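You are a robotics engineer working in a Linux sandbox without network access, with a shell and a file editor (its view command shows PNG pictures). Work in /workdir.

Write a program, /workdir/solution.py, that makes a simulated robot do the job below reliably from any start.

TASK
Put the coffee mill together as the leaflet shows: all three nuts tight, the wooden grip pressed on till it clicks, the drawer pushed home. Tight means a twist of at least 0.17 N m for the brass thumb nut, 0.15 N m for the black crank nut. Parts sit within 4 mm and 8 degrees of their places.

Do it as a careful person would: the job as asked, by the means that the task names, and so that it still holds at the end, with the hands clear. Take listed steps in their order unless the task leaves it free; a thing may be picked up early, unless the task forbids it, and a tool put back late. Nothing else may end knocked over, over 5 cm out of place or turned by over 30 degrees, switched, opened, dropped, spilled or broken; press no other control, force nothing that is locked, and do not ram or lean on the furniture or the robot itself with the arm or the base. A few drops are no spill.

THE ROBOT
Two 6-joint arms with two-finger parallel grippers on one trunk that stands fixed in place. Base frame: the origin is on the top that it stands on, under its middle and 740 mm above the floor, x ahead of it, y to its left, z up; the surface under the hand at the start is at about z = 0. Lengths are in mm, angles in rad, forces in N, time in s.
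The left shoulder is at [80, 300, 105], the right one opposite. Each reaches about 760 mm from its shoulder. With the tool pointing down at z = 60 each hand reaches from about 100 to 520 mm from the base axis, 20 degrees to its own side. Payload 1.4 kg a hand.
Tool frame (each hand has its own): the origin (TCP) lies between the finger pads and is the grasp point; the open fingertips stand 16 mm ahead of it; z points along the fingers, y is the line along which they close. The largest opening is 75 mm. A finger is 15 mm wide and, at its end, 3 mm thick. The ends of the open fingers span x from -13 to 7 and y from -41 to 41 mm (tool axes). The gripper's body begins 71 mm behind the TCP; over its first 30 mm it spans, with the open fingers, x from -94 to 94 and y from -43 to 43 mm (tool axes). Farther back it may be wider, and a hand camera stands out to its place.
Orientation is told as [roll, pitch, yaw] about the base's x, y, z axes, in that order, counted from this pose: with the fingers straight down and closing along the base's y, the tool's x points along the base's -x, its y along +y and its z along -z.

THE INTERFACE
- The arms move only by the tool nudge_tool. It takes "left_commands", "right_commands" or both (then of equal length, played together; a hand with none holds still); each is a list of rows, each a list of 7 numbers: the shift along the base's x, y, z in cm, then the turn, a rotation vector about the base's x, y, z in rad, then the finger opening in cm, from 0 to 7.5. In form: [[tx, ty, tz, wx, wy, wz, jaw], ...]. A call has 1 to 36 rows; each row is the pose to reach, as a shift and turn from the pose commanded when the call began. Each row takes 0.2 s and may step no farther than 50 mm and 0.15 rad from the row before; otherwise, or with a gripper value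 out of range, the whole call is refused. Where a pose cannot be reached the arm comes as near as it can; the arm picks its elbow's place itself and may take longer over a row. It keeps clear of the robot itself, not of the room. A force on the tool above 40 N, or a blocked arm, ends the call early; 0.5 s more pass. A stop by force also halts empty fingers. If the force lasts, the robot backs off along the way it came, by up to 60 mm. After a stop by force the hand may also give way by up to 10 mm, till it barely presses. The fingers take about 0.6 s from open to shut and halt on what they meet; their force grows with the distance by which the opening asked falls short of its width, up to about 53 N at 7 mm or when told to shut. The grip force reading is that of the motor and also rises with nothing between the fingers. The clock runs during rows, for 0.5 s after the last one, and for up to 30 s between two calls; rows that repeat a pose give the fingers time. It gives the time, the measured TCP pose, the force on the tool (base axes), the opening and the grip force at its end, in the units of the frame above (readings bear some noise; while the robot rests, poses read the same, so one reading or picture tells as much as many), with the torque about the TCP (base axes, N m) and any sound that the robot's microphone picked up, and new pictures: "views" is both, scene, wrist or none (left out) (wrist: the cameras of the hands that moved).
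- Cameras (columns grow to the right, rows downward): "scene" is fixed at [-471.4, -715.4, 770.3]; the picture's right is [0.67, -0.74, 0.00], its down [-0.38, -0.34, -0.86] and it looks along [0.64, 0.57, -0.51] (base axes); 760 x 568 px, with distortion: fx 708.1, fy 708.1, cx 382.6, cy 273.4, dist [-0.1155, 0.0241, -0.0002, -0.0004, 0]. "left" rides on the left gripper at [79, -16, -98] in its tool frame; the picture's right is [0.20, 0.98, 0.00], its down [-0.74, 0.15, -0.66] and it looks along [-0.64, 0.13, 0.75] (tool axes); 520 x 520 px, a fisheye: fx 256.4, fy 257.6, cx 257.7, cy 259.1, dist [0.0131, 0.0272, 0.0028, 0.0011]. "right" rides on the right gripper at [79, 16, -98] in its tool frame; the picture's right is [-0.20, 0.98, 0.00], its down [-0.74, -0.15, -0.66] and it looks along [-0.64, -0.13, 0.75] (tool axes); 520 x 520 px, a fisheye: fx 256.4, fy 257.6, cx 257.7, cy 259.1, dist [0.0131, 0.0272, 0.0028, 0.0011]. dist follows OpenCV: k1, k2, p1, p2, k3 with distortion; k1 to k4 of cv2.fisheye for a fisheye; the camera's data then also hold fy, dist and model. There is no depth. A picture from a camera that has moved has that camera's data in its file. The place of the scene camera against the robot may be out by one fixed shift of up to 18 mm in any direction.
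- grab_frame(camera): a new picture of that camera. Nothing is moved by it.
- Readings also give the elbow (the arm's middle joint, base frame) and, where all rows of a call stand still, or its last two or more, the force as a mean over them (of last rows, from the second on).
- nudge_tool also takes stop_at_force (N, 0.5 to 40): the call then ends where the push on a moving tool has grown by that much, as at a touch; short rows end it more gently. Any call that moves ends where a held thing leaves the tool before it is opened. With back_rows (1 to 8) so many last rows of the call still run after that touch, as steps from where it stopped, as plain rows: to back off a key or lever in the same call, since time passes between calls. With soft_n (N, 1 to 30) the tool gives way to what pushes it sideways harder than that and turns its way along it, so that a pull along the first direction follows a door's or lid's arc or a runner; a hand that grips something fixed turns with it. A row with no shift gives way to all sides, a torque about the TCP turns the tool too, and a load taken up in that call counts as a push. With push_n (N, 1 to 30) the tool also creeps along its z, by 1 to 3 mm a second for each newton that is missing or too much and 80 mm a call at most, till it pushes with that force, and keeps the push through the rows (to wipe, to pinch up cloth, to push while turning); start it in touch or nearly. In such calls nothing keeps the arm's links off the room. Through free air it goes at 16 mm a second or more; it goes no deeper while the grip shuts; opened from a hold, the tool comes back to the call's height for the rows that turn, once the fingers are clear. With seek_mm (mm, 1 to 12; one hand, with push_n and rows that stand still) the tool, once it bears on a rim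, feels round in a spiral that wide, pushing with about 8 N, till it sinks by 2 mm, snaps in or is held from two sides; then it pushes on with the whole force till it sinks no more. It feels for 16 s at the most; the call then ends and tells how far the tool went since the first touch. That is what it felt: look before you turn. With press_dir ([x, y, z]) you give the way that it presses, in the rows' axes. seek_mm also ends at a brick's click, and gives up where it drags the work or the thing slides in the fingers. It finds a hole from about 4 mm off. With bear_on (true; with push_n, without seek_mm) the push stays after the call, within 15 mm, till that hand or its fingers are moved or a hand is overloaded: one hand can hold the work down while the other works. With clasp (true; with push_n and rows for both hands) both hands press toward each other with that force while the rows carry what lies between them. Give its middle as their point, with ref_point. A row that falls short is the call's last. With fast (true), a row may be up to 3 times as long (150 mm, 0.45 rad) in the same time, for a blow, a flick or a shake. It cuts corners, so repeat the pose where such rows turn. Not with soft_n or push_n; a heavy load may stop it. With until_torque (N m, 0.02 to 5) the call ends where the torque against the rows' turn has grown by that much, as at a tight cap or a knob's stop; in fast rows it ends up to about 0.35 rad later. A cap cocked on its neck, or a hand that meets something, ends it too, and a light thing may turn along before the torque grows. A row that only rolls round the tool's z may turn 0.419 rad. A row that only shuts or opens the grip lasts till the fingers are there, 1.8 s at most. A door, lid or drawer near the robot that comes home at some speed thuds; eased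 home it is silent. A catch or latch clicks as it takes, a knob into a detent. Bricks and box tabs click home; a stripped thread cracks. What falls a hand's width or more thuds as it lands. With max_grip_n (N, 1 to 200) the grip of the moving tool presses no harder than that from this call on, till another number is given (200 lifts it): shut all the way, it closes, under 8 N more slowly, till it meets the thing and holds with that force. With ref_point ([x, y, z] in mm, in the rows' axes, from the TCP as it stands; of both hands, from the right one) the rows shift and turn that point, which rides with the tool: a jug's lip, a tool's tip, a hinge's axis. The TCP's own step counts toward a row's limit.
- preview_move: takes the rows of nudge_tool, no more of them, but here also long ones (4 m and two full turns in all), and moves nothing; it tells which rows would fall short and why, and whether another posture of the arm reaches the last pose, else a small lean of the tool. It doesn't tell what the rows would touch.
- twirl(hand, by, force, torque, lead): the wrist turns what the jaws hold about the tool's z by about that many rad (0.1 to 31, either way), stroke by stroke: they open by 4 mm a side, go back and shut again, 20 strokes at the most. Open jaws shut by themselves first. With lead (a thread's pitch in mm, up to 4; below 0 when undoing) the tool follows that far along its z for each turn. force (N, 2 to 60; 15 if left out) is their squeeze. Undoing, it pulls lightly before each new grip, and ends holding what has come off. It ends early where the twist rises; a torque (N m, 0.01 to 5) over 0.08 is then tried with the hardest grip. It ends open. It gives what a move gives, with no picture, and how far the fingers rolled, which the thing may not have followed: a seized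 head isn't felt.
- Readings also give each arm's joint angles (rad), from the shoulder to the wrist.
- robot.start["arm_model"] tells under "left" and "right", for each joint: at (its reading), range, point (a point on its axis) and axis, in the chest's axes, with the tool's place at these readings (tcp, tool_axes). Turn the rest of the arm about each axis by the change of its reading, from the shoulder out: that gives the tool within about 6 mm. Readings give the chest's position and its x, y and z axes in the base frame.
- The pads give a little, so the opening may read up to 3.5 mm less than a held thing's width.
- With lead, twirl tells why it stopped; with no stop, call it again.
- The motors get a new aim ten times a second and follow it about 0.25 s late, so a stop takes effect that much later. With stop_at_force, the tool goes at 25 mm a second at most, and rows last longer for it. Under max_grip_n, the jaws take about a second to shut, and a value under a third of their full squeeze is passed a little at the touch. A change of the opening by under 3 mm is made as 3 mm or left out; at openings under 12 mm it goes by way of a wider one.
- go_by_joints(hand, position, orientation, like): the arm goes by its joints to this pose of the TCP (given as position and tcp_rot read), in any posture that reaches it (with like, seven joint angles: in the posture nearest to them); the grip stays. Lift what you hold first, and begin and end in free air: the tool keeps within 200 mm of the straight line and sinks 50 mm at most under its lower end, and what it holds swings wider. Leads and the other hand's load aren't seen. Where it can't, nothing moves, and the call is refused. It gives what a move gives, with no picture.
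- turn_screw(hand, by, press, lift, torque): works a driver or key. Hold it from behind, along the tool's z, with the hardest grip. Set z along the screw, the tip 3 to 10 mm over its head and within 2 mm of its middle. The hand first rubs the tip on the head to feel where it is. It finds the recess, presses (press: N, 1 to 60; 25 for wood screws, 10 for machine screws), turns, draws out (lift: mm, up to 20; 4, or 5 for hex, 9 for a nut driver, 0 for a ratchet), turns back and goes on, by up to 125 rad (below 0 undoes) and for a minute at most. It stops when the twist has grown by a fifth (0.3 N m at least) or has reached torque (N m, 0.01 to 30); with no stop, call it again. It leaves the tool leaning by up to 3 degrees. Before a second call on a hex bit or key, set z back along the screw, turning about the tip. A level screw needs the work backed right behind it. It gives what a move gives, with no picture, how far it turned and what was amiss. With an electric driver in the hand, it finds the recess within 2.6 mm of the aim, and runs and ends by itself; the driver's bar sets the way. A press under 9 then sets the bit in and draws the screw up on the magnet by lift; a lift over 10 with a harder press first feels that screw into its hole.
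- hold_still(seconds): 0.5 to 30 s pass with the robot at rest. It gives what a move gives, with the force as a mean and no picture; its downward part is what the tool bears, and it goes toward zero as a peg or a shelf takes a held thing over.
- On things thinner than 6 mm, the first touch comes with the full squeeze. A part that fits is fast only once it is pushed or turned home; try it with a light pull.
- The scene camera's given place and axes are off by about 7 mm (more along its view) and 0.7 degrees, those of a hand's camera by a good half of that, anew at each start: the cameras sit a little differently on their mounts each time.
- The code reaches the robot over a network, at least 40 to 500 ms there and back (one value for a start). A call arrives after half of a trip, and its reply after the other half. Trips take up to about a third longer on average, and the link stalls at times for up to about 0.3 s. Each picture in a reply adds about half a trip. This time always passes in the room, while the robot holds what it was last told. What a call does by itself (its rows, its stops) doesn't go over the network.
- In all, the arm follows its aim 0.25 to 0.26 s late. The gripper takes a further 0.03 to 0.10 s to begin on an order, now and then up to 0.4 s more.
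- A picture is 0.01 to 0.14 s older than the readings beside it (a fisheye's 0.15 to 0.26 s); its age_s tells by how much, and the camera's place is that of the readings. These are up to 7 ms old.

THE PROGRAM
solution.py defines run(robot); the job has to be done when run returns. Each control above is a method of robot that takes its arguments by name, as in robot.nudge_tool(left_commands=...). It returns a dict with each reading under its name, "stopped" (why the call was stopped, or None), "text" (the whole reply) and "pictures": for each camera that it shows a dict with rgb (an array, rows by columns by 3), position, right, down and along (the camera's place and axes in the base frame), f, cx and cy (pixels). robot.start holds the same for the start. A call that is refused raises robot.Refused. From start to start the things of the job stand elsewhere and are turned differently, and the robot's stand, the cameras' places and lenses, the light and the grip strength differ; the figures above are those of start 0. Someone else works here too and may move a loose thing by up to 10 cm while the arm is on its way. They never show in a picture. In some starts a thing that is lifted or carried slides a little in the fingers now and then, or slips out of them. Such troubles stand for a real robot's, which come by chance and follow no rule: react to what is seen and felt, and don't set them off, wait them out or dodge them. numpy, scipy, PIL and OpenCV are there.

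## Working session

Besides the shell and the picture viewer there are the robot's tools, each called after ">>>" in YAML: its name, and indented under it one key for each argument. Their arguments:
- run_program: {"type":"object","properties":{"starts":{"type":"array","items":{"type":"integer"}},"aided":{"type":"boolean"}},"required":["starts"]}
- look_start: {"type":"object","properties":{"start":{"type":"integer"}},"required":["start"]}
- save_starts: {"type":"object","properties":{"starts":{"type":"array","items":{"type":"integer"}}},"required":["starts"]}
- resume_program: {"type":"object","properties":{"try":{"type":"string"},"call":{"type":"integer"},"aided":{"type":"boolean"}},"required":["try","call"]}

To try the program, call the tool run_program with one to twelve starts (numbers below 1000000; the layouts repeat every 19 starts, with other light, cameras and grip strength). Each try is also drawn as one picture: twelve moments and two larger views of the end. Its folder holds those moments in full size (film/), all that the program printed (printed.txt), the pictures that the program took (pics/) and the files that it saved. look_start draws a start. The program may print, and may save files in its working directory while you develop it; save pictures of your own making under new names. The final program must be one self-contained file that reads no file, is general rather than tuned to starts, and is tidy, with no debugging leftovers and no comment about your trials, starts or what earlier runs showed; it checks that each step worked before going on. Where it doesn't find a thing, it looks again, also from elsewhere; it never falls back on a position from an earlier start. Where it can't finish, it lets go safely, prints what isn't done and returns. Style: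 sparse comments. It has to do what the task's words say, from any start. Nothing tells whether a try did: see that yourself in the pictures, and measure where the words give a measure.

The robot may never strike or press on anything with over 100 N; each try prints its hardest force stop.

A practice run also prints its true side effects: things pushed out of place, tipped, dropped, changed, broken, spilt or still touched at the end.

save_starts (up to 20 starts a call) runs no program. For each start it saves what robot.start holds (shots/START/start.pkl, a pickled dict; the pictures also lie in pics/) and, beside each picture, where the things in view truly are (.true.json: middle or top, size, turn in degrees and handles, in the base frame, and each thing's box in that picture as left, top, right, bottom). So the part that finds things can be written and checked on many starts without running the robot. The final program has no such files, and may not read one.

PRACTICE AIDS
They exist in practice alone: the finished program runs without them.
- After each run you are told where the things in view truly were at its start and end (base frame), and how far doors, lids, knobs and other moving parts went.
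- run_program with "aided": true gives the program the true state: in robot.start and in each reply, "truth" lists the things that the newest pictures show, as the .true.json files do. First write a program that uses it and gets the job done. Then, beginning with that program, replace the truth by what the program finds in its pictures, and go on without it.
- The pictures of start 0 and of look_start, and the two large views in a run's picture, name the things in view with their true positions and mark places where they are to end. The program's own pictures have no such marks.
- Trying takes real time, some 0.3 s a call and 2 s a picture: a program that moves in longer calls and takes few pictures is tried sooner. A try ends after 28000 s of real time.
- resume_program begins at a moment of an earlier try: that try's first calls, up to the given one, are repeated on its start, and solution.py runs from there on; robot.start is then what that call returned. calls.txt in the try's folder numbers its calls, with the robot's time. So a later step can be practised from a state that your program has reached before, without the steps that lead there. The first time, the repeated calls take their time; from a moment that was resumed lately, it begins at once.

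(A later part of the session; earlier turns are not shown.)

```bash
cd /workdir/dev; cat kin.py arm.py
```

```text
import numpy as np
import cv2
from collections import namedtuple
from functools import lru_cache
from numpy.linalg import inv
from scipy.optimize import least_squares
from scipy.spatial import ConvexHull
from scipy.spatial.transform import Rotation

UP = np.array([0.0, 0.0, 1.0])
DOWN = np.diag([-1.0, 1.0, -1.0])
WRIST_TO_TCP = np.array([44.0, 0.0, 166.3])
Q_LOW = np.array([-2.5, -1.5, 0.06, -1.53, -1.5, -2.05])
Q_HIGH = np.array([2.5, 2.03, 3.0, 1.53, 1.5, 2.05])


def vec(*a):
    return np.array(a, float)


def unit(v):
    return v / np.linalg.norm(v)


def rot(w):
    return cv2.Rodrigues(np.asarray(w, float))[0]


def rotvec(R):
    return Rotation.from_matrix(R).as_rotvec()


def rx(a):
    c, s = np.cos(a), np.sin(a)
    return np.array([[1, 0, 0], [0, c, -s], [0, s, c]])


def ry(a):
    c, s = np.cos(a), np.sin(a)
    return np.array([[c, 0, s], [0, 1, 0], [-s, 0, c]])


def rz(a):
    c, s = np.cos(a), np.sin(a)
    return np.array([[c, -s, 0], [s, c, 0], [0, 0, 1]])


def wrap(a, period=2 * np.pi):
    return (a + period / 2) % period - period / 2


def pose(R=np.eye(3), p=(0, 0, 0)):
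    T = np.eye(4)
    T[:3, :3], T[:3, 3] = R, p
    return T


def apply(T, pts):
    return np.asarray(pts, float) @ T[:3, :3].T + T[:3, 3]


def heading_of(T):
    return np.arctan2(T[1, 0], T[0, 0])


def tilt_of(T):
    return np.arccos(np.clip(T[2, 2], -1, 1))


def shoulder(side):
    return vec(60, 300 if side == 'left' else -300, 105)


def forward(side, q):
    A = rz(q[0])
    elbow = shoulder(side) + A @ (vec(20, 0, 0) + ry(q[1]) @ vec(0, 0, 264))
    pitch = elbow + A @ ry(q[1] + q[2]) @ vec(-60, 0, 245)
    B = A @ ry(q[1] + q[2] + q[3])
    R = B @ rx(q[4]) @ rz(q[5])
    return pose(R, pitch + 74 * B[:, 2] + R @ WRIST_TO_TCP)


def inverse(side, T):
    R = T[:3, :3]
    w = T[:3, 3] - R @ WRIST_TO_TCP - shoulder(side)
    q1 = np.arctan2(w[1], w[0])
    L = rz(-q1) @ R
    q5 = -np.arcsin(np.clip(L[1, 2], -1, 1))
    s = np.arctan2(L[0, 2], L[2, 2]) % (2 * np.pi)
    q6 = np.arctan2(L[1, 0], L[1, 1])
    r, z = np.hypot(w[0], w[1]) - 20 - 74 * np.sin(s), w[2] - 74 * np.cos(s)
    a, b = 264.0, np.hypot(60, 245)
    c = (r * r + z * z - a * a - b * b) / (2 * a * b)
    if abs(c) > 0.995:
        return None
    bend = np.arccos(c)
    q2 = np.arctan2(r, z) - np.arctan2(b * np.sin(bend), a + b * c)
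    q3 = bend + np.arctan2(60, 245)
    return vec(q1, q2, q3, s - q2 - q3, q5, q6)


def margin(q):
    """How far the joints are from their ends, and the wrist from the first joint's axis."""
    if q is None:
        return -9.0
    a, b, c = np.cumsum(q[1:4])
    radius = 20 + 264 * np.sin(a) + 245 * np.sin(b) - 60 * np.cos(b) + 74 * np.sin(c)
    return min((q - Q_LOW).min(), (Q_HIGH - q).min(), (radius - 60) / 300)


def hand_frame(yaw, tilt=0.0, roll=0.0):
    return rz(yaw) @ ry(-tilt) @ DOWN @ rz(roll)


def read_pose(r, side):
    return pose(Rotation.from_euler('xyz', r[side + '_tcp_rot']).as_matrix() @ DOWN, r[side + '_position'])


def read_joints(r, side):
    a = r[side + '_joint angles']
    s = -1 if side == 'left' else 1
    return vec(s * a[0], a[1], a[3], a[4], s * (a[5] - np.pi / 2), s * a[6])
class Trouble(Exception):
    """A step did not go as planned."""


def finger_balls():
    z = vec(16, 11, -12, -54, -71)
    far, inner, outer = vec(-2, -7, -29, -66, -94), vec(0, 0, 1, 3.5, 4), vec(3, 3.5, 7.5, 25, 25)
    balls = []
    for h in (14.3, 9.5, 4, -2, -9, -17, -26, -36, -47, -59, -68):
        x0, y0, y1 = (np.interp(-h, -z, a) for a in (far, inner, outer))
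        r = (y1 - y0) / 2
        for x in np.linspace(x0 + r, 7 - r * 0.8, int((7 - x0) / (r + 4)) + 1):
            balls.append((x, y0 + r, h, r))
    return np.array(balls)


FINGER_BALLS = finger_balls()
PALM_BALLS = np.array([(x, y, -84, 16) for x in (-72, -44, -14, -4) for y in (-48, -24, 0, 24, 48)]
                      + [(-44, 0, z, 35) for z in (-110, -140, -170)] + [(-80, 0, -112, 24)])
BASES = [block(22, 98, y - 102, y + 102, 0, 62) for y in (-300, 300)]
OUT_OF_REACH = 'out of reach'
JOINT_PLAY = vec(2, 3, 3, 9, 8, 10) / 1000
JOINT_STIFFNESS = vec(200, 200, 220, 11, 10, 10)
CALIBRATION_SPREAD = np.r_[0.01, 0.01, [0.045] * 4, 14, 4, 7, [0.008] * 3, 0.003, 0.007, 0.01, 0.015, [1.0] * 3, [0.005] * 3]


def carry(T, balls):
    return np.c_[apply(T, balls[:, :3]), balls[:, 3]]


def hand_balls(gap, palm=PALM_BALLS):
    one = FINGER_BALLS + [0, gap / 2, 0, 0]
    return np.vstack([one, one * [1, -1, 1, 1], palm])


def skeleton(side, q):
    """Points on the joints' axes and the axes, from the base out."""
    A, foot = rz(q[0]), shoulder(side)
    hub = foot + 20 * A[:, 0]
    elbow = hub + A @ ry(q[1]) @ vec(0, 0, 264)
    pitch = elbow + A @ ry(q[1] + q[2]) @ vec(-60, 0, 245)
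    B = A @ ry(q[1] + q[2] + q[3])
    return np.array([foot, hub, elbow, pitch, pitch + 74 * B[:, 2]]), np.array([UP, A[:, 1], A[:, 1], A[:, 1], B[:, 0]])


def weight_torques(side, q):
    points, axes = skeleton(side, q)
    masses = vec(1.3, 1.0, 0.45, 1.1)
    middles = np.vstack([(points[1:4] + points[2:5]) / 2, apply(forward(side, q), (-38, 0, -120))])
    moments = np.cumsum((masses[:, None] * middles)[::-1], 0)[::-1] - np.cumsum(masses[::-1])[::-1, None] * points[1:]
    return 9.81e-3 * (moments[:, 0] * axes[1:, 1] - moments[:, 1] * axes[1:, 0])


def give(side, q, force):
    """How far the commands must lead the soft joints for the tool to push with a force."""
    points, axes = skeleton(side, q)
    T = forward(side, q)
    arms = T[:3, 3] - np.vstack([points, points[4]])
    return np.cross(np.vstack([axes, T[:3, 2]]), arms) @ force / 1000 / JOINT_STIFFNESS


def real_pose(side, q, theta, torques=None):
    """Where the tool really is at these readings: joint offsets, base error, sag and tool error."""
    q = q + theta[:6]
    q[1:5] += theta[12:16] * (weight_torques(side, q - theta[:6]) if torques is None else torques)
    return moved(forward(side, q) @ pose(rot(theta[19:22]), theta[16:19]), theta[6:12], shoulder(side))


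def apart(A, B):
    return np.linalg.norm(A[:3, 3] - B[:3, 3]), np.linalg.norm(rotvec(A[:3, :3] @ B[:3, :3].T))


def shifted(T, d):
    return pose(T[:3, :3], T[:3, 3] + d)


def change(A, B):
    return np.r_[B[:3, 3] - A[:3, 3], rotvec(B[:3, :3] @ A[:3, :3].T)]


class Arm:
    """One arm. All moves are made as changes from where the tool is read to be."""

    def __init__(self, robot, side, readings):
        self.robot, self.side, self.readings = robot, side, readings
        self.theta = np.zeros(len(CALIBRATION_SPREAD))
        pictures = readings['pictures']
        #D pictures = pictures if side in pictures else {side: dict(right=(1, 0, 0), down=(0, 1, 0), along=(0, 0, 1), position=(0, 0, 0))}
        self.mount = inv(read_pose(readings, side)) @ camera_pose(pictures[side])
        self.table = vec(-0.2, -0.165, 4.83)
        self.drift, self.lead, self.order, self.jaw = np.eye(4), np.zeros(6), None, 75.0
        self.held, self.grasp, self.anchor, self.width = None, np.eye(4), np.eye(4), 0.0
        self.reply, self.seen, self.fresh, self.sounds, self.lost = readings, None, False, [], {}
        self.neighbours, self.bumps, self.barred = Obstacles(BASES), [], []
        eye = vec(79, 16 if side == 'right' else -16, -98)
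        self.palm = np.vstack([PALM_BALLS, [(*(eye + [4, 0, -8]), 24), (45, eye[1] * 0.7, -120, 12), (15, eye[1] * 0.4, -125, 12)]])

    def get(self, name):
        return self.readings[f'{self.side}_{name}']

    @property
    def q(self):
        q = inverse(self.side, read_pose(self.readings, self.side))
        return read_joints(self.readings, self.side) if q is None else q

    @property
    def base(self):
        return moved(np.eye(4), self.theta[6:12], shoulder(self.side))

    @property
    def tool(self):
        return self.real(self.q)

    @property
    def part(self):
        return self.tool @ inv(self.grasp)

    @property
    def gap(self):
        return self.get('finger_gap')

    def real(self, q):
        return self.drift @ real_pose(self.side, q, self.theta)

    def solve(self, T):
        """Joint readings at which the tool really is at T, or None."""
        th = self.theta
        q = inverse(self.side, inv(self.drift @ self.base) @ T @ inv(pose(rot(th[19:22]), th[16:19])))
        if q is None:
            return None
        q = q - th[:6]
        q[1:5] -= th[12:16] * weight_torques(self.side, q)
        return q

    def reach(self, T):
        """Like solve, but at the end of a joint's range the tool leans instead."""
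        q, low, high = self.solve(T), Q_LOW + 0.015, Q_HIGH - 0.015
        if margin(q) > 0.015:
            return q
        found = least_squares(lambda q: change(self.real(q), T) * np.repeat([1, 12], 3), np.clip(self.q, low, high), bounds=(low, high))
        if np.linalg.norm(found.fun) > 4:
            raise Trouble(f'the {self.side} arm cannot reach there')
        return found.x

    def link_balls(self, q):
        p, axes = skeleton(self.side, q)
        forearm = p[2] + np.linspace((-60, 0, 45), (-60, 0, 245), 6) @ (rz(q[0]) @ ry(q[1] + q[2])).T
        return np.c_[np.vstack([p[2], forearm, p[4] - np.outer((0, 48, 70), axes[4])]), [52, 40, 38, 36, 36, 38, 42, 42, 41, 39]]

    def body_clearance(self, q, balls, obstacles):
        """How far the links keep from the obstacles, and balls that ride with the hand from the robot itself."""
        p, hand = skeleton(self.side, q)[0], carry(forward(self.side, q), balls)
        spine = np.vstack([np.linspace(p[0] - [0, 0, 90], p[0], 4), np.linspace(p[1], p[2], 8)[:-2]])
        own = np.linalg.norm(hand[:, None, :3] - spine, axis=2) - hand[:, 3:] - np.r_[[44] * 5, [34] * 5]
        links = self.link_balls(q)
        return min(own.min(), self.neighbours.clearance(hand, 25), obstacles.clearance(links), self.neighbours.clearance(links, 25))

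    def clearance(self, q, obstacles):
        balls = hand_balls(self.gap if self.held else self.jaw, self.palm)
        if self.held:
            balls = np.vstack([balls, carry(inv(self.grasp), load_balls(kind(self.held)))])
        return min(obstacles.clearance(carry(self.real(q), balls)), self.body_clearance(q, balls, obstacles))

    def bulk(self, q, gap):
        """The arm as an obstacle for the other one."""
        p, hand = skeleton(self.side, q)[0], carry(self.real(q), hand_balls(gap, self.palm)) + [0, 0, 0, 6]
        balls = np.vstack([np.c_[np.linspace(p[1], p[2], 6), [44] * 6], self.link_balls(q), hand])
        return [post(r, z - r, z + r, x, y) for x, y, z, r in balls] + [post(55, 0, 150, *p[0, :2])]

    def play(self, changes, look=False, **options):
        """Runs changes of the commanded pose as rows. Returns why it stopped early, or None."""
        before, self.fresh = np.zeros(6), False
        for first in range(0, len(changes), 36):
            rows = [[*map(float, (x[:3] - before[:3]) / 10), *map(float, rotvec(rot(x[3:]) @ rot(-before[3:]))), float(self.jaw / 10)]
                    for x in changes[first:first + 36]]
            views = 'wrist' if look and first + 36 >= len(changes) else 'none'
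            reply = self.robot.nudge_tool(**{self.side + '_commands': rows}, views=views, **options)
            self.readings.update(reply)
            self.reply = reply
            self.sounds.append(reply.get('heard') or '')
            if self.held and self.gap < self.width * 0.6:
                name, self.lost[self.held], self.held = self.held, self.part, None
                raise Trouble(f'the {LABELS[kind(name)]} slipped out of the fingers')
            if any(words in reply['text'] for words in ("robot's body", 'leant on', 'was blocked')):
                self.barred.append(self.q)
            if reply['stopped'] or any('out of reach' in key for key in reply):
                return reply['stopped'] or OUT_OF_REACH
            before = changes[first + len(rows) - 1]
        self.fresh = look
        return None

    def follow(self, path, look=False, push=None, **options):
        """Runs through joint readings, taking up each joint's play where it turns round.

        A path that ends in touch comes with the force to push with."""
        q = self.q
        lead = self.lead if self.order is None else self.order - q
        #D q0 = q
        orders = [q + lead]
        for goal in [step for a, b in zip([q, *path], path) for step in self.between(a, b, 38, 0.12)]:
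            lead, q = np.clip(lead + 8 * (goal - q), -JOINT_PLAY, JOINT_PLAY), goal
            orders.append(q + lead + (0 if push is None else give(self.side, q, push)))
        start = forward(self.side, orders[0])
        changes = [change(start, forward(self.side, q)) for a, b in zip(orders, orders[1:]) for q in self.between(a, b, 47, 0.145)]
        self.order = None
        stop = self.play(changes + changes[-1:] * look, look, **options)
        #D _moves.append((_calls[0], self.side, np.array([q0, *path]), np.array(orders), self.q, self.lead, push, stop, options, self.held))
        self.lead = np.zeros(6) if stop else np.clip(orders[-1] - self.q, -JOINT_PLAY, JOINT_PLAY)
        self.order = None if stop or push is None else orders[-1]
        return stop

    def trace(self, poses, **options):
        return self.follow([self.reach(T) for T in poses], **options)

    def slide(self, T, stride=10.0, via=(), **options):
        """Moves in straight lines to T. Returns why it stopped early, or None."""
        poses = []
        for start, end in zip([self.tool, *via], [*via, T]):
            x = change(start, end)
            n = int(max(np.linalg.norm(x[:3]) / stride, np.linalg.norm(x[3:]) * 120 / min(stride, 14))) + 1
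            poses += [moved(start, x * k / n) for k in range(1, n + 1)]
        return self.trace(poses, **options)

    def line(self, T, stride=10.0, look=False):
        stop = self.slide(T, stride, look=look, stop_at_force=22)
        if stop and (stop != OUT_OF_REACH or apart(self.tool, T)[0] > 6):
            self.barred += [q for q in self.bumps if np.abs(self.q - q).max() < 0.1]
            self.bumps.append(self.q)
            raise Trouble(f'the {self.side} hand was stopped: {stop}')

    def settle(self, T, near=0.8, tries=3):
        for _ in range(tries):
            far, angle = apart(self.tool, T)
            if far > near or angle > 0.03:
                self.line(T)

    def swing(self, centre, angle, sink=0.0, step=0.11, **options):
        """Turns the hand about the upright through a point."""
        start, n = self.tool, int(abs(angle) / step) + 1
        return self.trace([moved(start, vec(0, 0, -sink, 0, 0, angle) * k / n, centre) for k in range(1, n + 1)], **options)

    def stay(self, look=False, **options):
        return self.play([np.zeros(6)] * 2, look, **options)

    def hold(self, name, grasp):
        self.held, self.grasp, self.anchor, self.width = name, grasp, grasp, self.gap

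    def bear(self, force, **options):
        """Builds up a push on what the tool touches, or takes it off."""
        return self.follow([self.q] * 2, push=force, **options)

    def release(self, room):
        if self.order is not None and (np.abs(self.order - self.q) > 1.5 * JOINT_PLAY).any():
            self.bear(None)
        self.held = None
        self.set_jaw(min(self.gap + 2 * room, 75))

    def set_jaw(self, opening, force=None, look=False):
        self.jaw = opening
        self.stay(look, **({'max_grip_n': force} if force else {}))

    def between(self, q0, q1, stride=35.0, swing=0.115):
        n = 1
        while True:
            path = np.linspace(q0, q1, n + 1)
            poses = [forward(self.side, q) for q in path]
            worst = max(max(d / stride, a / swing) for d, a in map(apart, poses, poses[1:]))
            if worst <= 1:
                return list(path[1:])
            n = max(n + 1, int(n * worst))

    def route(self, goal, obstacles, room=14.0):
        """Joint waypoints to the goal that keep clear, or None."""
        start = self.q
        ends = [min(room, self.clearance(q, obstacles) - 1.5) for q in (start, goal)]
        places, least = [self.real(q)[:3, 3] for q in (start, goal)], min(margin(start), margin(goal), 0) - 0.02

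        def free(a, b):
            n = int(np.abs(b - a) @ [22, 22, 18, 14, 12, 8]) + 2
            for u in sorted(np.linspace(0, 1, n), key=lambda u: abs(u - 0.5)):
                q = a + (b - a) * u
                p = forward(self.side, q)[:3, 3]
                need = min(room, *(e + max(np.linalg.norm(p - c) - 25, 0) / 6 for e, c in zip(ends, places)))
                if margin(q) < least or self.clearance(q, obstacles) < need:
                    return False
            return True

        def raised(q, up):
            T = shifted(self.real(q), UP * up)
            for tilt in np.arange(0, 0.9, 0.1):
                high = self.solve(pose(rot(-tilt * rz(q[0])[:, 1]) @ T[:3, :3], T[:3, 3]))
                if margin(high) > 0:
                    return high
            return q

        if free(start, goal):
            return [goal]
        for up0, up1 in ((40, 40), (90, 40), (40, 90), (90, 90), (150, 60), (60, 150), (150, 150), (220, 220)):
            a, b = raised(start, up0), raised(goal, up1)
            if free(start, a) and free(b, goal) and free(a, b):
                return [a, b, goal]
        random = np.random.default_rng(0)
        trees = [[[start]], [[goal]]]
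        for k in range(300):
            mine, other = trees[k % 2], trees[1 - k % 2]
            base = mine[random.integers(len(mine))]
            q = raised(base[-1], random.uniform(0, 90)) + random.normal(size=6) * random.choice([0.03, 0.1, 0.3])
            if margin(q) > 0 and free(base[-1], q):
                mine.append(base + [q])
                near = min(other, key=lambda branch: np.abs(branch[-1] - q).sum())
                if free(q, near[-1]):
                    way = mine[-1] + near[::-1]
                    return (way if k % 2 == 0 else way[::-1])[1:]
        return None

    def travel(self, goal, obstacles, look=False):
        way = self.route(goal, obstacles) if margin(goal) > -0.04 else None
        if way is None:
            raise Trouble(f'there is no free way for the {self.side} arm')
        path = [self.q]
        for q in way:
            path += self.between(path[-1], q)
        stop = self.follow(path[1:-1] + self.between(path[-2], goal, 12, 0.06), look)
        if stop and (stop != OUT_OF_REACH or np.abs(self.q - goal).max() > 0.04):
            self.barred.append(goal)
            raise Trouble(f'the {self.side} arm was stopped on its way: {stop}')

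    def snap(self):
        if not (self.fresh and self.side in self.readings['pictures']):
            self.stay(look=True)
        self.fresh = False
        return self.view()

    def view(self):
        view = View(self.readings['pictures'][self.side], self.tool @ self.mount)
        view.arm, view.q, view.gap = self, self.q, self.gap
        return view

    def prepare(self, view):
        view.C = self.real(view.q) @ self.mount
        view.mask_hand(self.mount, view.gap)
        self.table = view.balance(self.table)
        return view

    def picture(self):
        return self.prepare(self.snap())
```

```bash
cd /workdir/dev; cat plan.py handle.py
```

```text
Grasp = namedtuple('Grasp', 'pose width cost tilt')
Plan = namedtuple('Plan', 'arm grasp pick place cost')

# Where a part is taken: the point between the pads, its width there, and the headings of the hand (degrees).
HOLDS = dict(
    ring=[((0, 0, 11), 43.4, [0])], spindle=[((0, 0, 68), 9.8, [0]), ((0, 0, 80), 9.8, [0])],
    hopper=[((0, 0, 47), 60.4, range(0, 180, 15))], nut=[((0, 0, 14), 24.3, [0])], bush=[((0, 0, 14), 23.9, [0])],
    cover=[((0, 0, 10.5), 35.4, [0])], washer=[((0, 0, 1.4), 21.5, [0])], cap=[((0, 0, 15.3), 28, [0])],
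    grip=[((0, 0, 24), 28.8, [0])], crank=[((0, 0, 8), 20, [0, 180]), ((0, 0, 10), 20, [0, 180])],
    drawer=[((0, 16, 26), 55.4, [90, 270]), ((0, 22, 26), 55.4, [90, 270]), ((0, -2.3, 36.5), 9.6, [0, 180])])
HOLDS_UPSIDE_DOWN = dict(
    HOLDS, nut=[((0, 0, 9.5), 24.3, [0])], bush=[((0, 0, 8.3), 23.9, [0])], cap=[((0, 0, 14.5), 28, [0])],
    ring=[((0, 0, 7), 43.4, [0])], cover=[((0, 0, 2), 60.8, [0])], hopper=[((0, 0, 10), 59.5, [0])])


@lru_cache(None)
def grasps(name, tilts=range(-50, 71, 10), depths=(4, 8, 11)):
    found, own = [], Obstacles(BULK[name])
    for tilt in tilts:
        for point, width, headings in (HOLDS_UPSIDE_DOWN if abs(tilt) > 110 else HOLDS)[name]:
            for heading in headings:
                R = hand_frame(np.radians(heading), np.radians(tilt))
                for depth in depths:
                    across = depth / 7 if abs(tilt) > 110 else np.clip(-1 + depth * tilt / 150, -1.5, 2)
                    G = pose(R, point - R @ vec(across, 0, depth))
                    if own.clearance(carry(G, hand_balls(opened(width)))) > -1:
                        found.append(Grasp(G, width, min(abs(tilt) / 40, 1.8) ** 2 + (depth / 11) ** 2, tilt))
    return sorted(found, key=lambda g: g.cost)


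def rough_grasps(name, start):
    """Holds across a part's middle from any side: good enough to lift it out of a tight place."""
    shape, found = SHAPES[name], []
    for yaw in np.arange(12) * np.pi / 6:
        for tilt in (0, 0.45, -0.45):
            R = start[:3, :3].T @ hand_frame(yaw, tilt)
            across = (shape.corners - shape.middle) @ R[:, 1]
            point = shape.middle + R[:, 1] * (across.max() + across.min()) / 2
            found += [Grasp(pose(R, point - depth * R[:, 2]), np.ptp(across), np.ptp(across) / 4, None) for depth in (8, 11)]
    return sorted((g for g in found if g.width < 62), key=lambda g: g.cost)


def opened(width, room=7):
    return min(width + min(2 * room, width), 75)


def strain(arm, T, gaps, obstacles, least=1.0):
    """A cost for having the hand at T, or None where it cannot be."""
    q = arm.solve(T)
    if margin(q) < 0.05 or any(np.abs(q - barred).max() < 0.13 for barred in arm.barred):
        return None
    balls = np.vstack([hand_balls(gap, arm.palm) for gap in gaps])
    clear = obstacles.clearance(carry(T, balls), least + 11)
    own = arm.body_clearance(q, balls, obstacles) if clear > least else 0
    if own < 8:
        return None
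    tight = 0.5 * np.exp((least - clear) / 2.5) + 2 * np.exp((8 - own) / 6) + np.exp((0.05 - margin(q)) / 0.08)
    return tight + 0.08 * q[5] ** 2 + 0.1 * q[4] ** 2


def total(costs):
    """The sum of costs that are worked out one by one; None as soon as one is."""
    result = 0
    for cost in costs:
        if cost is None:
            return None
        result += cost
    return result


def backed(T, by):
    return T @ pose(p=(0, 0, -by))


def turned(T, angle, centre):
    return moved(T, vec(0, 0, 0, 0, 0, angle), centre)


def cheapest(options, cost):
    rated = [(c, k) for k, c in enumerate(map(cost, options)) if c is not None]
    return (min(rated)[0], options[min(rated)[1]]) if rated else (None, None)


def spun(name, T, G, step=10):
    """T @ G for all turns about its z that leave the part as it is."""
    return [T @ pose(rz(turn)) @ G for turn in np.radians(np.arange(0, 360, LOOKS[name][2] or step))]


def pick_cost(arm, T, width, obstacles):
    if T[2, 2] > -0.55 or abs(T[2, 1]) > 0.25:
        return None
    gap, far = opened(width), np.linalg.norm(T[:2, 3] - shoulder(arm.side)[:2])
    stages = [(T, [gap, width], 1.0), (backed(T, 18), [gap], 2), (backed(T, 40), [gap], 4), (shifted(T, 45 * UP), [width], 3)]
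    cost = total(strain(arm, U, gaps, obstacles, least) for U, gaps, least in stages)
    if cost:
        sight = np.linspace(apply(backed(T, 40), arm.mount[:3, 3]), apply(T, (0, 0, -5)), 14)
        return cost + 20 * T[2, 1] ** 2 + (max(far - 380, 0) / 130) ** 2 + 3 * (obstacles.distances(sight).min() < 3)


def best_pick(arm, name, start, grasp, obstacles):
    if start is None:
        return 0, None
    return cheapest(spun(name, start, grasp.pose), lambda T: pick_cost(arm, T, grasp.width, obstacles))


def place_cost(arm, T, width, obstacles, way):
    """`way` leads from the part's seat out into free air."""
    gap = opened(width, 4)
    stages = [(T, [width, gap], 0.6), (shifted(T, way), [width], 3), (shifted(T, way / 2), [width], 1.5),
              (shifted(T, 30 * UP), [gap], 1.5)]
    return total(strain(arm, U, gaps, obstacles, least) for U, gaps, least in stages)


def span(arm, T, centre, width, obstacles, limit=-3.4):
    """How far toward the limit the hand can turn from T about the upright through a point."""
    angles = np.linspace(0, limit, int(abs(limit) / 0.2) + 2)
    for angle, further in zip(angles, angles[1:]):
        if strain(arm, turned(T, further, centre), [width, opened(width)], obstacles, 2) is None:
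            return abs(angle)
    return abs(limit)


def plan_carry(arms, name, start, choices, ends, cost, obstacles):
    """The cheapest way to take a part from its start (None: from anywhere) to one of ends(grasp), or None."""
    best = None
    for grasp in choices:
        for arm in arms:
            if best and grasp.cost > best.cost - 0.6:
                return best
            pick, at = best_pick(arm, name, start, grasp, obstacles)
            if pick is None or best and grasp.cost + pick > best.cost - 0.3:
                continue
            place, to = cheapest(ends(grasp), lambda T: cost(arm, T, grasp))
            if place is not None and (best is None or grasp.cost + pick + place < best.cost):
                best = Plan(arm, grasp, at, to, grasp.cost + pick + place)
    return best


def plan_strokes(arms, name, seat, obstacles):
    """The hold on a nut from which the hand can turn it farthest clockwise: a plan whose cost is that angle."""
    best = Plan(None, None, None, None, 0)
    for grasp in grasps(name, range(10, 50, 5), (8,)):
        for arm in arms:
            poses = spun(name, seat, grasp.pose)
            free = [total(strain(arm, shifted(T, UP * up), [grasp.width, opened(grasp.width)], obstacles, 2) for up in (0, 7))
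                    is not None for T in poses]
            for k, T in enumerate(poses):
                steps = next((n for n in range(19) if not free[k - n]), 19) - 1
                if np.radians(10 * steps) > best.cost * 1.1 and place_cost(arm, T, opened(grasp.width), obstacles, 35 * UP):
                    best = Plan(arm, grasp, None, T, np.radians(10 * steps))
    return best


def set_on(name, T, grasp, spot):
    """The hand's pose T, shifted so that the held part stands on the spot."""
    part = T @ inv(grasp)
    return shifted(T, spot - [*apply(part, SHAPES[name].middle)[:2], apply(part, SHAPES[name].corners)[:, 2].min()])


def look_poses(arm, point, obstacles, far=165.0, tilts=(0, 15, 30, 45), angles=(8, 24)):
    """Joint readings from which the hand's camera sees a point clear of the fingers, easiest first."""
    found = []
    outward = np.arctan2(*(point - shoulder(arm.side))[1::-1])
    for reach in (far, far + 40, far + 90):
        for tilt in tilts:
            for swing in (0, -30, 30, -60, 60, -95, 95):
                for angle in angles:
                    R = hand_frame(outward + np.radians(swing), np.radians(tilt))
                    T = pose(R, point - R @ (arm.mount[:3, 3] + reach * ry(-np.radians(angle))[:, 2]))
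                    cost, eye = strain(arm, T, [75], obstacles, 14), apply(T, arm.mount[:3, 3])
                    if cost is not None:
                        hidden = obstacles.distances(np.linspace(point + unit(eye - point) * 25, eye, 16)).min() < 6
                        found.append((cost + (reach - far) / 60 + (tilt + angle - tilts[1] - angles[0]) ** 2 / 2500 + 3 * hidden, arm.solve(T), eye))
    return sorted(found, key=lambda f: f[0])
SIDE_TILT = dict(cap=96)
TOUCH = np.zeros(3)


class Handler(Lookout):
    """Takes things up, stands them up and passes them from one hand to the other by way of the table."""

    def go(self, arm, T, **free):
        arm.travel(arm.solve(T), self.airspace(arm), look=True)
        return self.observe(arm, search=bool(arm.held), **free)

    def go_to_mill(self, arm, T, **free):
        score = self.go(arm, T, boards=False, **free).score['body']
        #D note('at mill', score)
        if score is not None and score < 0.15:
            raise Trouble('the mill is no longer where it was seen')

    def pick(self, name, plan):
        arm, world, width, sort = self.use(plan.arm), self.world, plan.grasp.width, kind(name)
        was = world.things[name]
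        leeway = {name: np.minimum(world.leeway(sort, was) / 2, [3, 3, 2, 0.04, 0.04, 0.1])}
        world.perched.discard(name)
        arm.jaw = min(width + 36, 75)
        view, score = self.go(arm, backed(plan.pick, 40), **leeway)
        if score[name] is not None and score[name] < 0.35:
            guesses = [shifted(was, rz(2.4 * k)[:, 0] * 3.5 * k ** 0.5) for k in range(16)]
            world.things[name] = best_guess([view], sort, guesses, leeway[name])[1]
            view, score = self.observe(arm, **leeway)
        if score[name] is not None and score[name] < 0.27:
            raise Trouble(f'the {LABELS[sort]} is no longer where it was seen')
        T = shifted(plan.pick, middle(name, world.things[name]) - middle(name, was))
        if LOOKS[sort][2]:
            T = world.grounded(name, world.things[name]) @ inv(was) @ plan.pick
        T = shifted(T, 0.7 * UP)
        arm.jaw = opened(width)
        arm.line(backed(T, 18))
        if arm.slide(T, 4, stop_at_force=14) and apart(arm.tool, T)[0] > 5:
            raise Trouble(f'the fingers met something on their way to the {LABELS[sort]}')
        arm.settle(T, 2.0, 2)
        arm.set_jaw(0, 60, look=True)
        #D note('gripped', name, arm.gap, width, change(T, arm.tool))
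        if not (width - 4.5 if plan.grasp.tilt is not None else 2) < arm.gap < width + 2.5:
            raise Trouble(f'the {LABELS[sort]} was missed')
        self.observe(arm, **leeway)
        part = min(spun(sort, world.things.pop(name), np.eye(4), 2), key=lambda U: apart(U @ plan.grasp.pose, arm.tool)[1])
        grasp = inv(part) @ arm.tool
        arm.hold(name, grasp @ pose(p=(0, apply(inv(grasp), plan.grasp.pose[:3, 3])[1], 0)))
        #D note('in hand', change(inv(plan.grasp.pose), inv(arm.grasp)), apply(inv(arm.tool) @ part, plan.grasp.pose[:3, 3])[1])
        arm.line(shifted(arm.tool, UP * max(45, self.way_out(arm))), 8)
        return arm

    def way_out(self, arm):
        """How far the held part has to rise to be off the spindle or a stud."""
        sort, (x, y, z) = kind(arm.held), apply(inv(self.world.things['body']), arm.part[:3, 3])
        on_axis = sort in ('spindle', 'hopper', 'bush', 'cover', 'crank') and np.hypot(x, y) < 15
        return SEATS[sort].height + SEATS[sort].way + 14 - z if on_axis else 0

    def put_down(self, arm, T, spot):
        name = arm.held
        self.go(arm, shifted(T, 45 * UP))
        T = set_on(kind(name), T, arm.grasp, spot)
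        arm.line(shifted(T, 8 * UP), 8)
        arm.slide(shifted(T, -0.7 * UP), 2, push=TOUCH, stop_at_force=13)
        #D note('put down', name, change(T, arm.tool), np.degrees(tilt_of(arm.part)))
        if arm.tool[2, 3] > T[2, 3] + 9:
            raise Trouble(f'something lies where the {LABELS[kind(name)]} was to be put down')
        self.world.set_down(name, arm.part)
        arm.release(5)
        arm.line(shifted(arm.tool, 45 * UP), 8)

    def spots(self, name, near):
        """Level, open places on the boards and between them, the best first."""
        world, radius = self.world, min(SHAPES[kind(name)].radius, 40)
        grid = columns((150, world.boards[0][1, 3] - 90), (430, world.boards[1][1, 3] + 90), 15).reshape(-1, 3)
        grid[:, 2] = world.support(grid)
        around = grid[:, None] + (radius + 14) * np.array([rz(a)[:, 0] for a in np.arange(8) * np.pi / 4])
        grid = grid[np.ptp(world.support(around), axis=1) == 0]
        room = Obstacles(self.scene(name)).distances(grid + 12 * UP, slice(3, None)).min(0) - radius
        tall = Obstacles(world.bulk(name)).distances(grid + 70 * UP).min(0)
        cost = np.linalg.norm(grid - near, axis=1) / 200 + (55 / np.maximum(room, 1)) ** 2 + (90 / np.maximum(tall, 1)) ** 2
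        found = []
        for k in np.argsort(cost):
            if room[k] > 18 and all(np.linalg.norm(grid[k] - spot) > 55 for spot in found):
                found.append(grid[k])
        return found[:14]

    def stands(self, name, near):
        """Places where a part can stand upright and be taken again."""
        return [T[:3, 3] for T in self.world.holders(name)] or self.spots(name, near)

    def has_room(self, name, T):
        """Whether a part can lie at T, on level ground and clear of other things."""
        balls = carry(T, load_balls(kind(name)))
        return np.ptp(self.world.support(balls[:, :3])) == 0 and Obstacles(self.scene(name)[3:]).clearance(balls) > 14

    def plan_shift(self, name, start, rest, spot, endings):
        """A carry that leaves the part on the spot, resting at a tilt (degrees), handy for the next hand if it can."""
        sort, obstacles = kind(name), Obstacles(self.scene(name))
        righting = [(arm, grasp) for arm in self.arms for grasp in grasps(sort, (-50, 50), (11,))]

        def ends(grasp):
            level = grasp.tilt - np.sign(grasp.tilt) * rest
            tilts = {np.sign(level) * max(abs(level) - lean, 0) for lean in ((0, 7, 14) if abs(level) > 30 else (0,))}
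            return [set_on(sort, pose(hand_frame(yaw, np.radians(tilt))), grasp.pose, spot)
                    for tilt in tilts if -52 < tilt < 56 for yaw in np.arange(18) * np.pi / 9]

        def cost(arm, T, grasp):
            place, part = place_cost(arm, T, grasp.width, obstacles, 45 * UP), T @ inv(grasp.pose)
            if place and (LOOKS[sort][2] or rest > 30):
                picks = (best_pick(a, sort, part, g, obstacles)[0] for a, g, *_ in (endings if LOOKS[sort][2] else righting))
                place = self.has_room(name, part) and place + min([*filter(None, picks), 8])
            return place + ((np.degrees(tilt_of(part)) - rest) / 12) ** 2 if place else None

        choices = grasps(sort, range(-40, 51, 10) if LOOKS[sort][2] else range(-175, 180, 5), (8, 11))
        return plan_carry(self.arms, sort, start, choices, ends, cost, obstacles)

    def plan_lift_out(self, name, start, spot):
        sort, obstacles = kind(name), Obstacles(self.scene(name))

        def ends(grasp):
            return [set_on(sort, pose(rz(yaw)) @ start @ grasp.pose, grasp.pose, spot) for yaw in np.arange(12) * np.pi / 6]

        def cost(arm, T, grasp):
            return place_cost(arm, T, grasp.width, obstacles, 45 * UP) if self.has_room(name, T @ inv(grasp.pose)) else None

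        return plan_carry(self.arms, sort, start, rough_grasps(sort, start), ends, cost, obstacles)

    def shift(self, name, endings):
        """Carries a part one stage nearer to standing where it can be taken for one of the endings."""
        sort, start, obstacles = kind(name), self.world.things[name], Obstacles(self.scene(name))
        tilt, here = np.degrees(tilt_of(start)), middle(name, start)
        far = vec(330, here[1] / 2, 0)
        spots = self.stands(name, here)
        open_ground = [spot for spot in self.spots(name, far) if np.linalg.norm(spot - here) > 35]

        def handy(spot):
            stands = [flat(*spot[:2], yaw, spot[2]) for yaw in np.radians(np.arange(0, LOOKS[sort][2] or 1, 45))]
            return any(best_pick(arm, sort, T, grasp, obstacles)[0] for arm, grasp, *_ in endings for T in stands)

        def plans():
            if tilt < 125:
                yield from ((self.plan_shift(name, start, 0, spot, endings), spot) for spot in spots if handy(spot))
            if 30 < tilt < 125:
                yield from ((self.plan_shift(name, start, 0, spot, endings), spot) for spot in spots + self.stands(name, far)[:4] if not handy(spot))
            for rest in [SIDE_TILT.get(sort, 90), tilt] if tilt > 125 else [tilt]:
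                found = [(self.plan_shift(name, start, rest, spot, endings), spot) for spot in open_ground[:5]]
                yield from sorted((f for f in found if f[0]), key=lambda f: f[0].cost)
            yield from ((self.plan_lift_out(name, start, spot), spot) for spot in open_ground[:4])

        for plan, spot in plans():
            if plan:
                #D note('shift', name, tilt, '->', plan.arm.side, spot, plan.grasp.tilt, plan.cost, np.degrees(np.arccos(-plan.pick[2, 2])), np.degrees(np.arccos(-plan.place[2, 2])), np.degrees(tilt_of(plan.place @ inv(plan.grasp.pose))))
                return self.put_down(self.pick(name, plan), plan.place, spot)
        raise Trouble(f'the {LABELS[sort]} lies where it cannot be taken')

    def fetch(self, name, planner):
        """Takes a part up as planner(start) plans, once it lies so that there is such a plan."""
        for _ in range(7):
            plan = planner(self.locate(name))
            if plan:
                #D note('plan', name, plan.arm.side, plan.cost, np.degrees(np.arccos(-plan.pick[2, 2])), np.degrees(np.arccos(-plan.place[2, 2])), plan.grasp.pose[:3, 3])
                self.pick(name, plan)
                return plan
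            endings = filter(None, (planner(None, [arm], [grasp]) for arm in self.arms for grasp in grasps(kind(name))))
            endings = sorted(endings, key=lambda plan: plan.cost)
            if not endings:
                raise Trouble(f'no hand can bring the {LABELS[kind(name)]} to its place')
            self.shift(name, [plan for plan in endings[:8] if plan.cost < endings[0].cost + 4])
        raise Trouble(f'the {LABELS[kind(name)]} could not be stood up')

    def lay_aside(self, arm):
        """Puts down whatever the hand holds."""
        name, tilt = arm.held, np.degrees(tilt_of(pose(arm.grasp[:3, :3] @ DOWN)))
        sort, obstacles = kind(name), Obstacles(self.scene())
        self.use(arm)
        for spot in (spot + drop * UP for drop in (0, 3, 7) for spot in self.stands(name, arm.tool[:3, 3] * [1, 1, 0])):
            upright = [set_on(sort, pose(rz(yaw)) @ arm.grasp, arm.grasp, spot) for yaw in np.arange(18) * np.pi / 9]
            plain = [set_on(sort, pose(hand_frame(yaw, lean)), arm.grasp, spot) for yaw in np.arange(18) * np.pi / 9 for lean in (0.2, 0.6)]
            for ends in (upright, plain)[:1 + (tilt > 35)]:
                ends = [T for T in ends if self.world.holders(name) or self.has_room(name, T @ inv(arm.grasp))]
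                _, T = cheapest(ends, lambda T: place_cost(arm, T, arm.gap, obstacles, 45 * UP))
                if T is not None:
                    return self.put_down(arm, T, spot)
        raise Trouble(f'there is no place to put the {LABELS[sort]} down')
```

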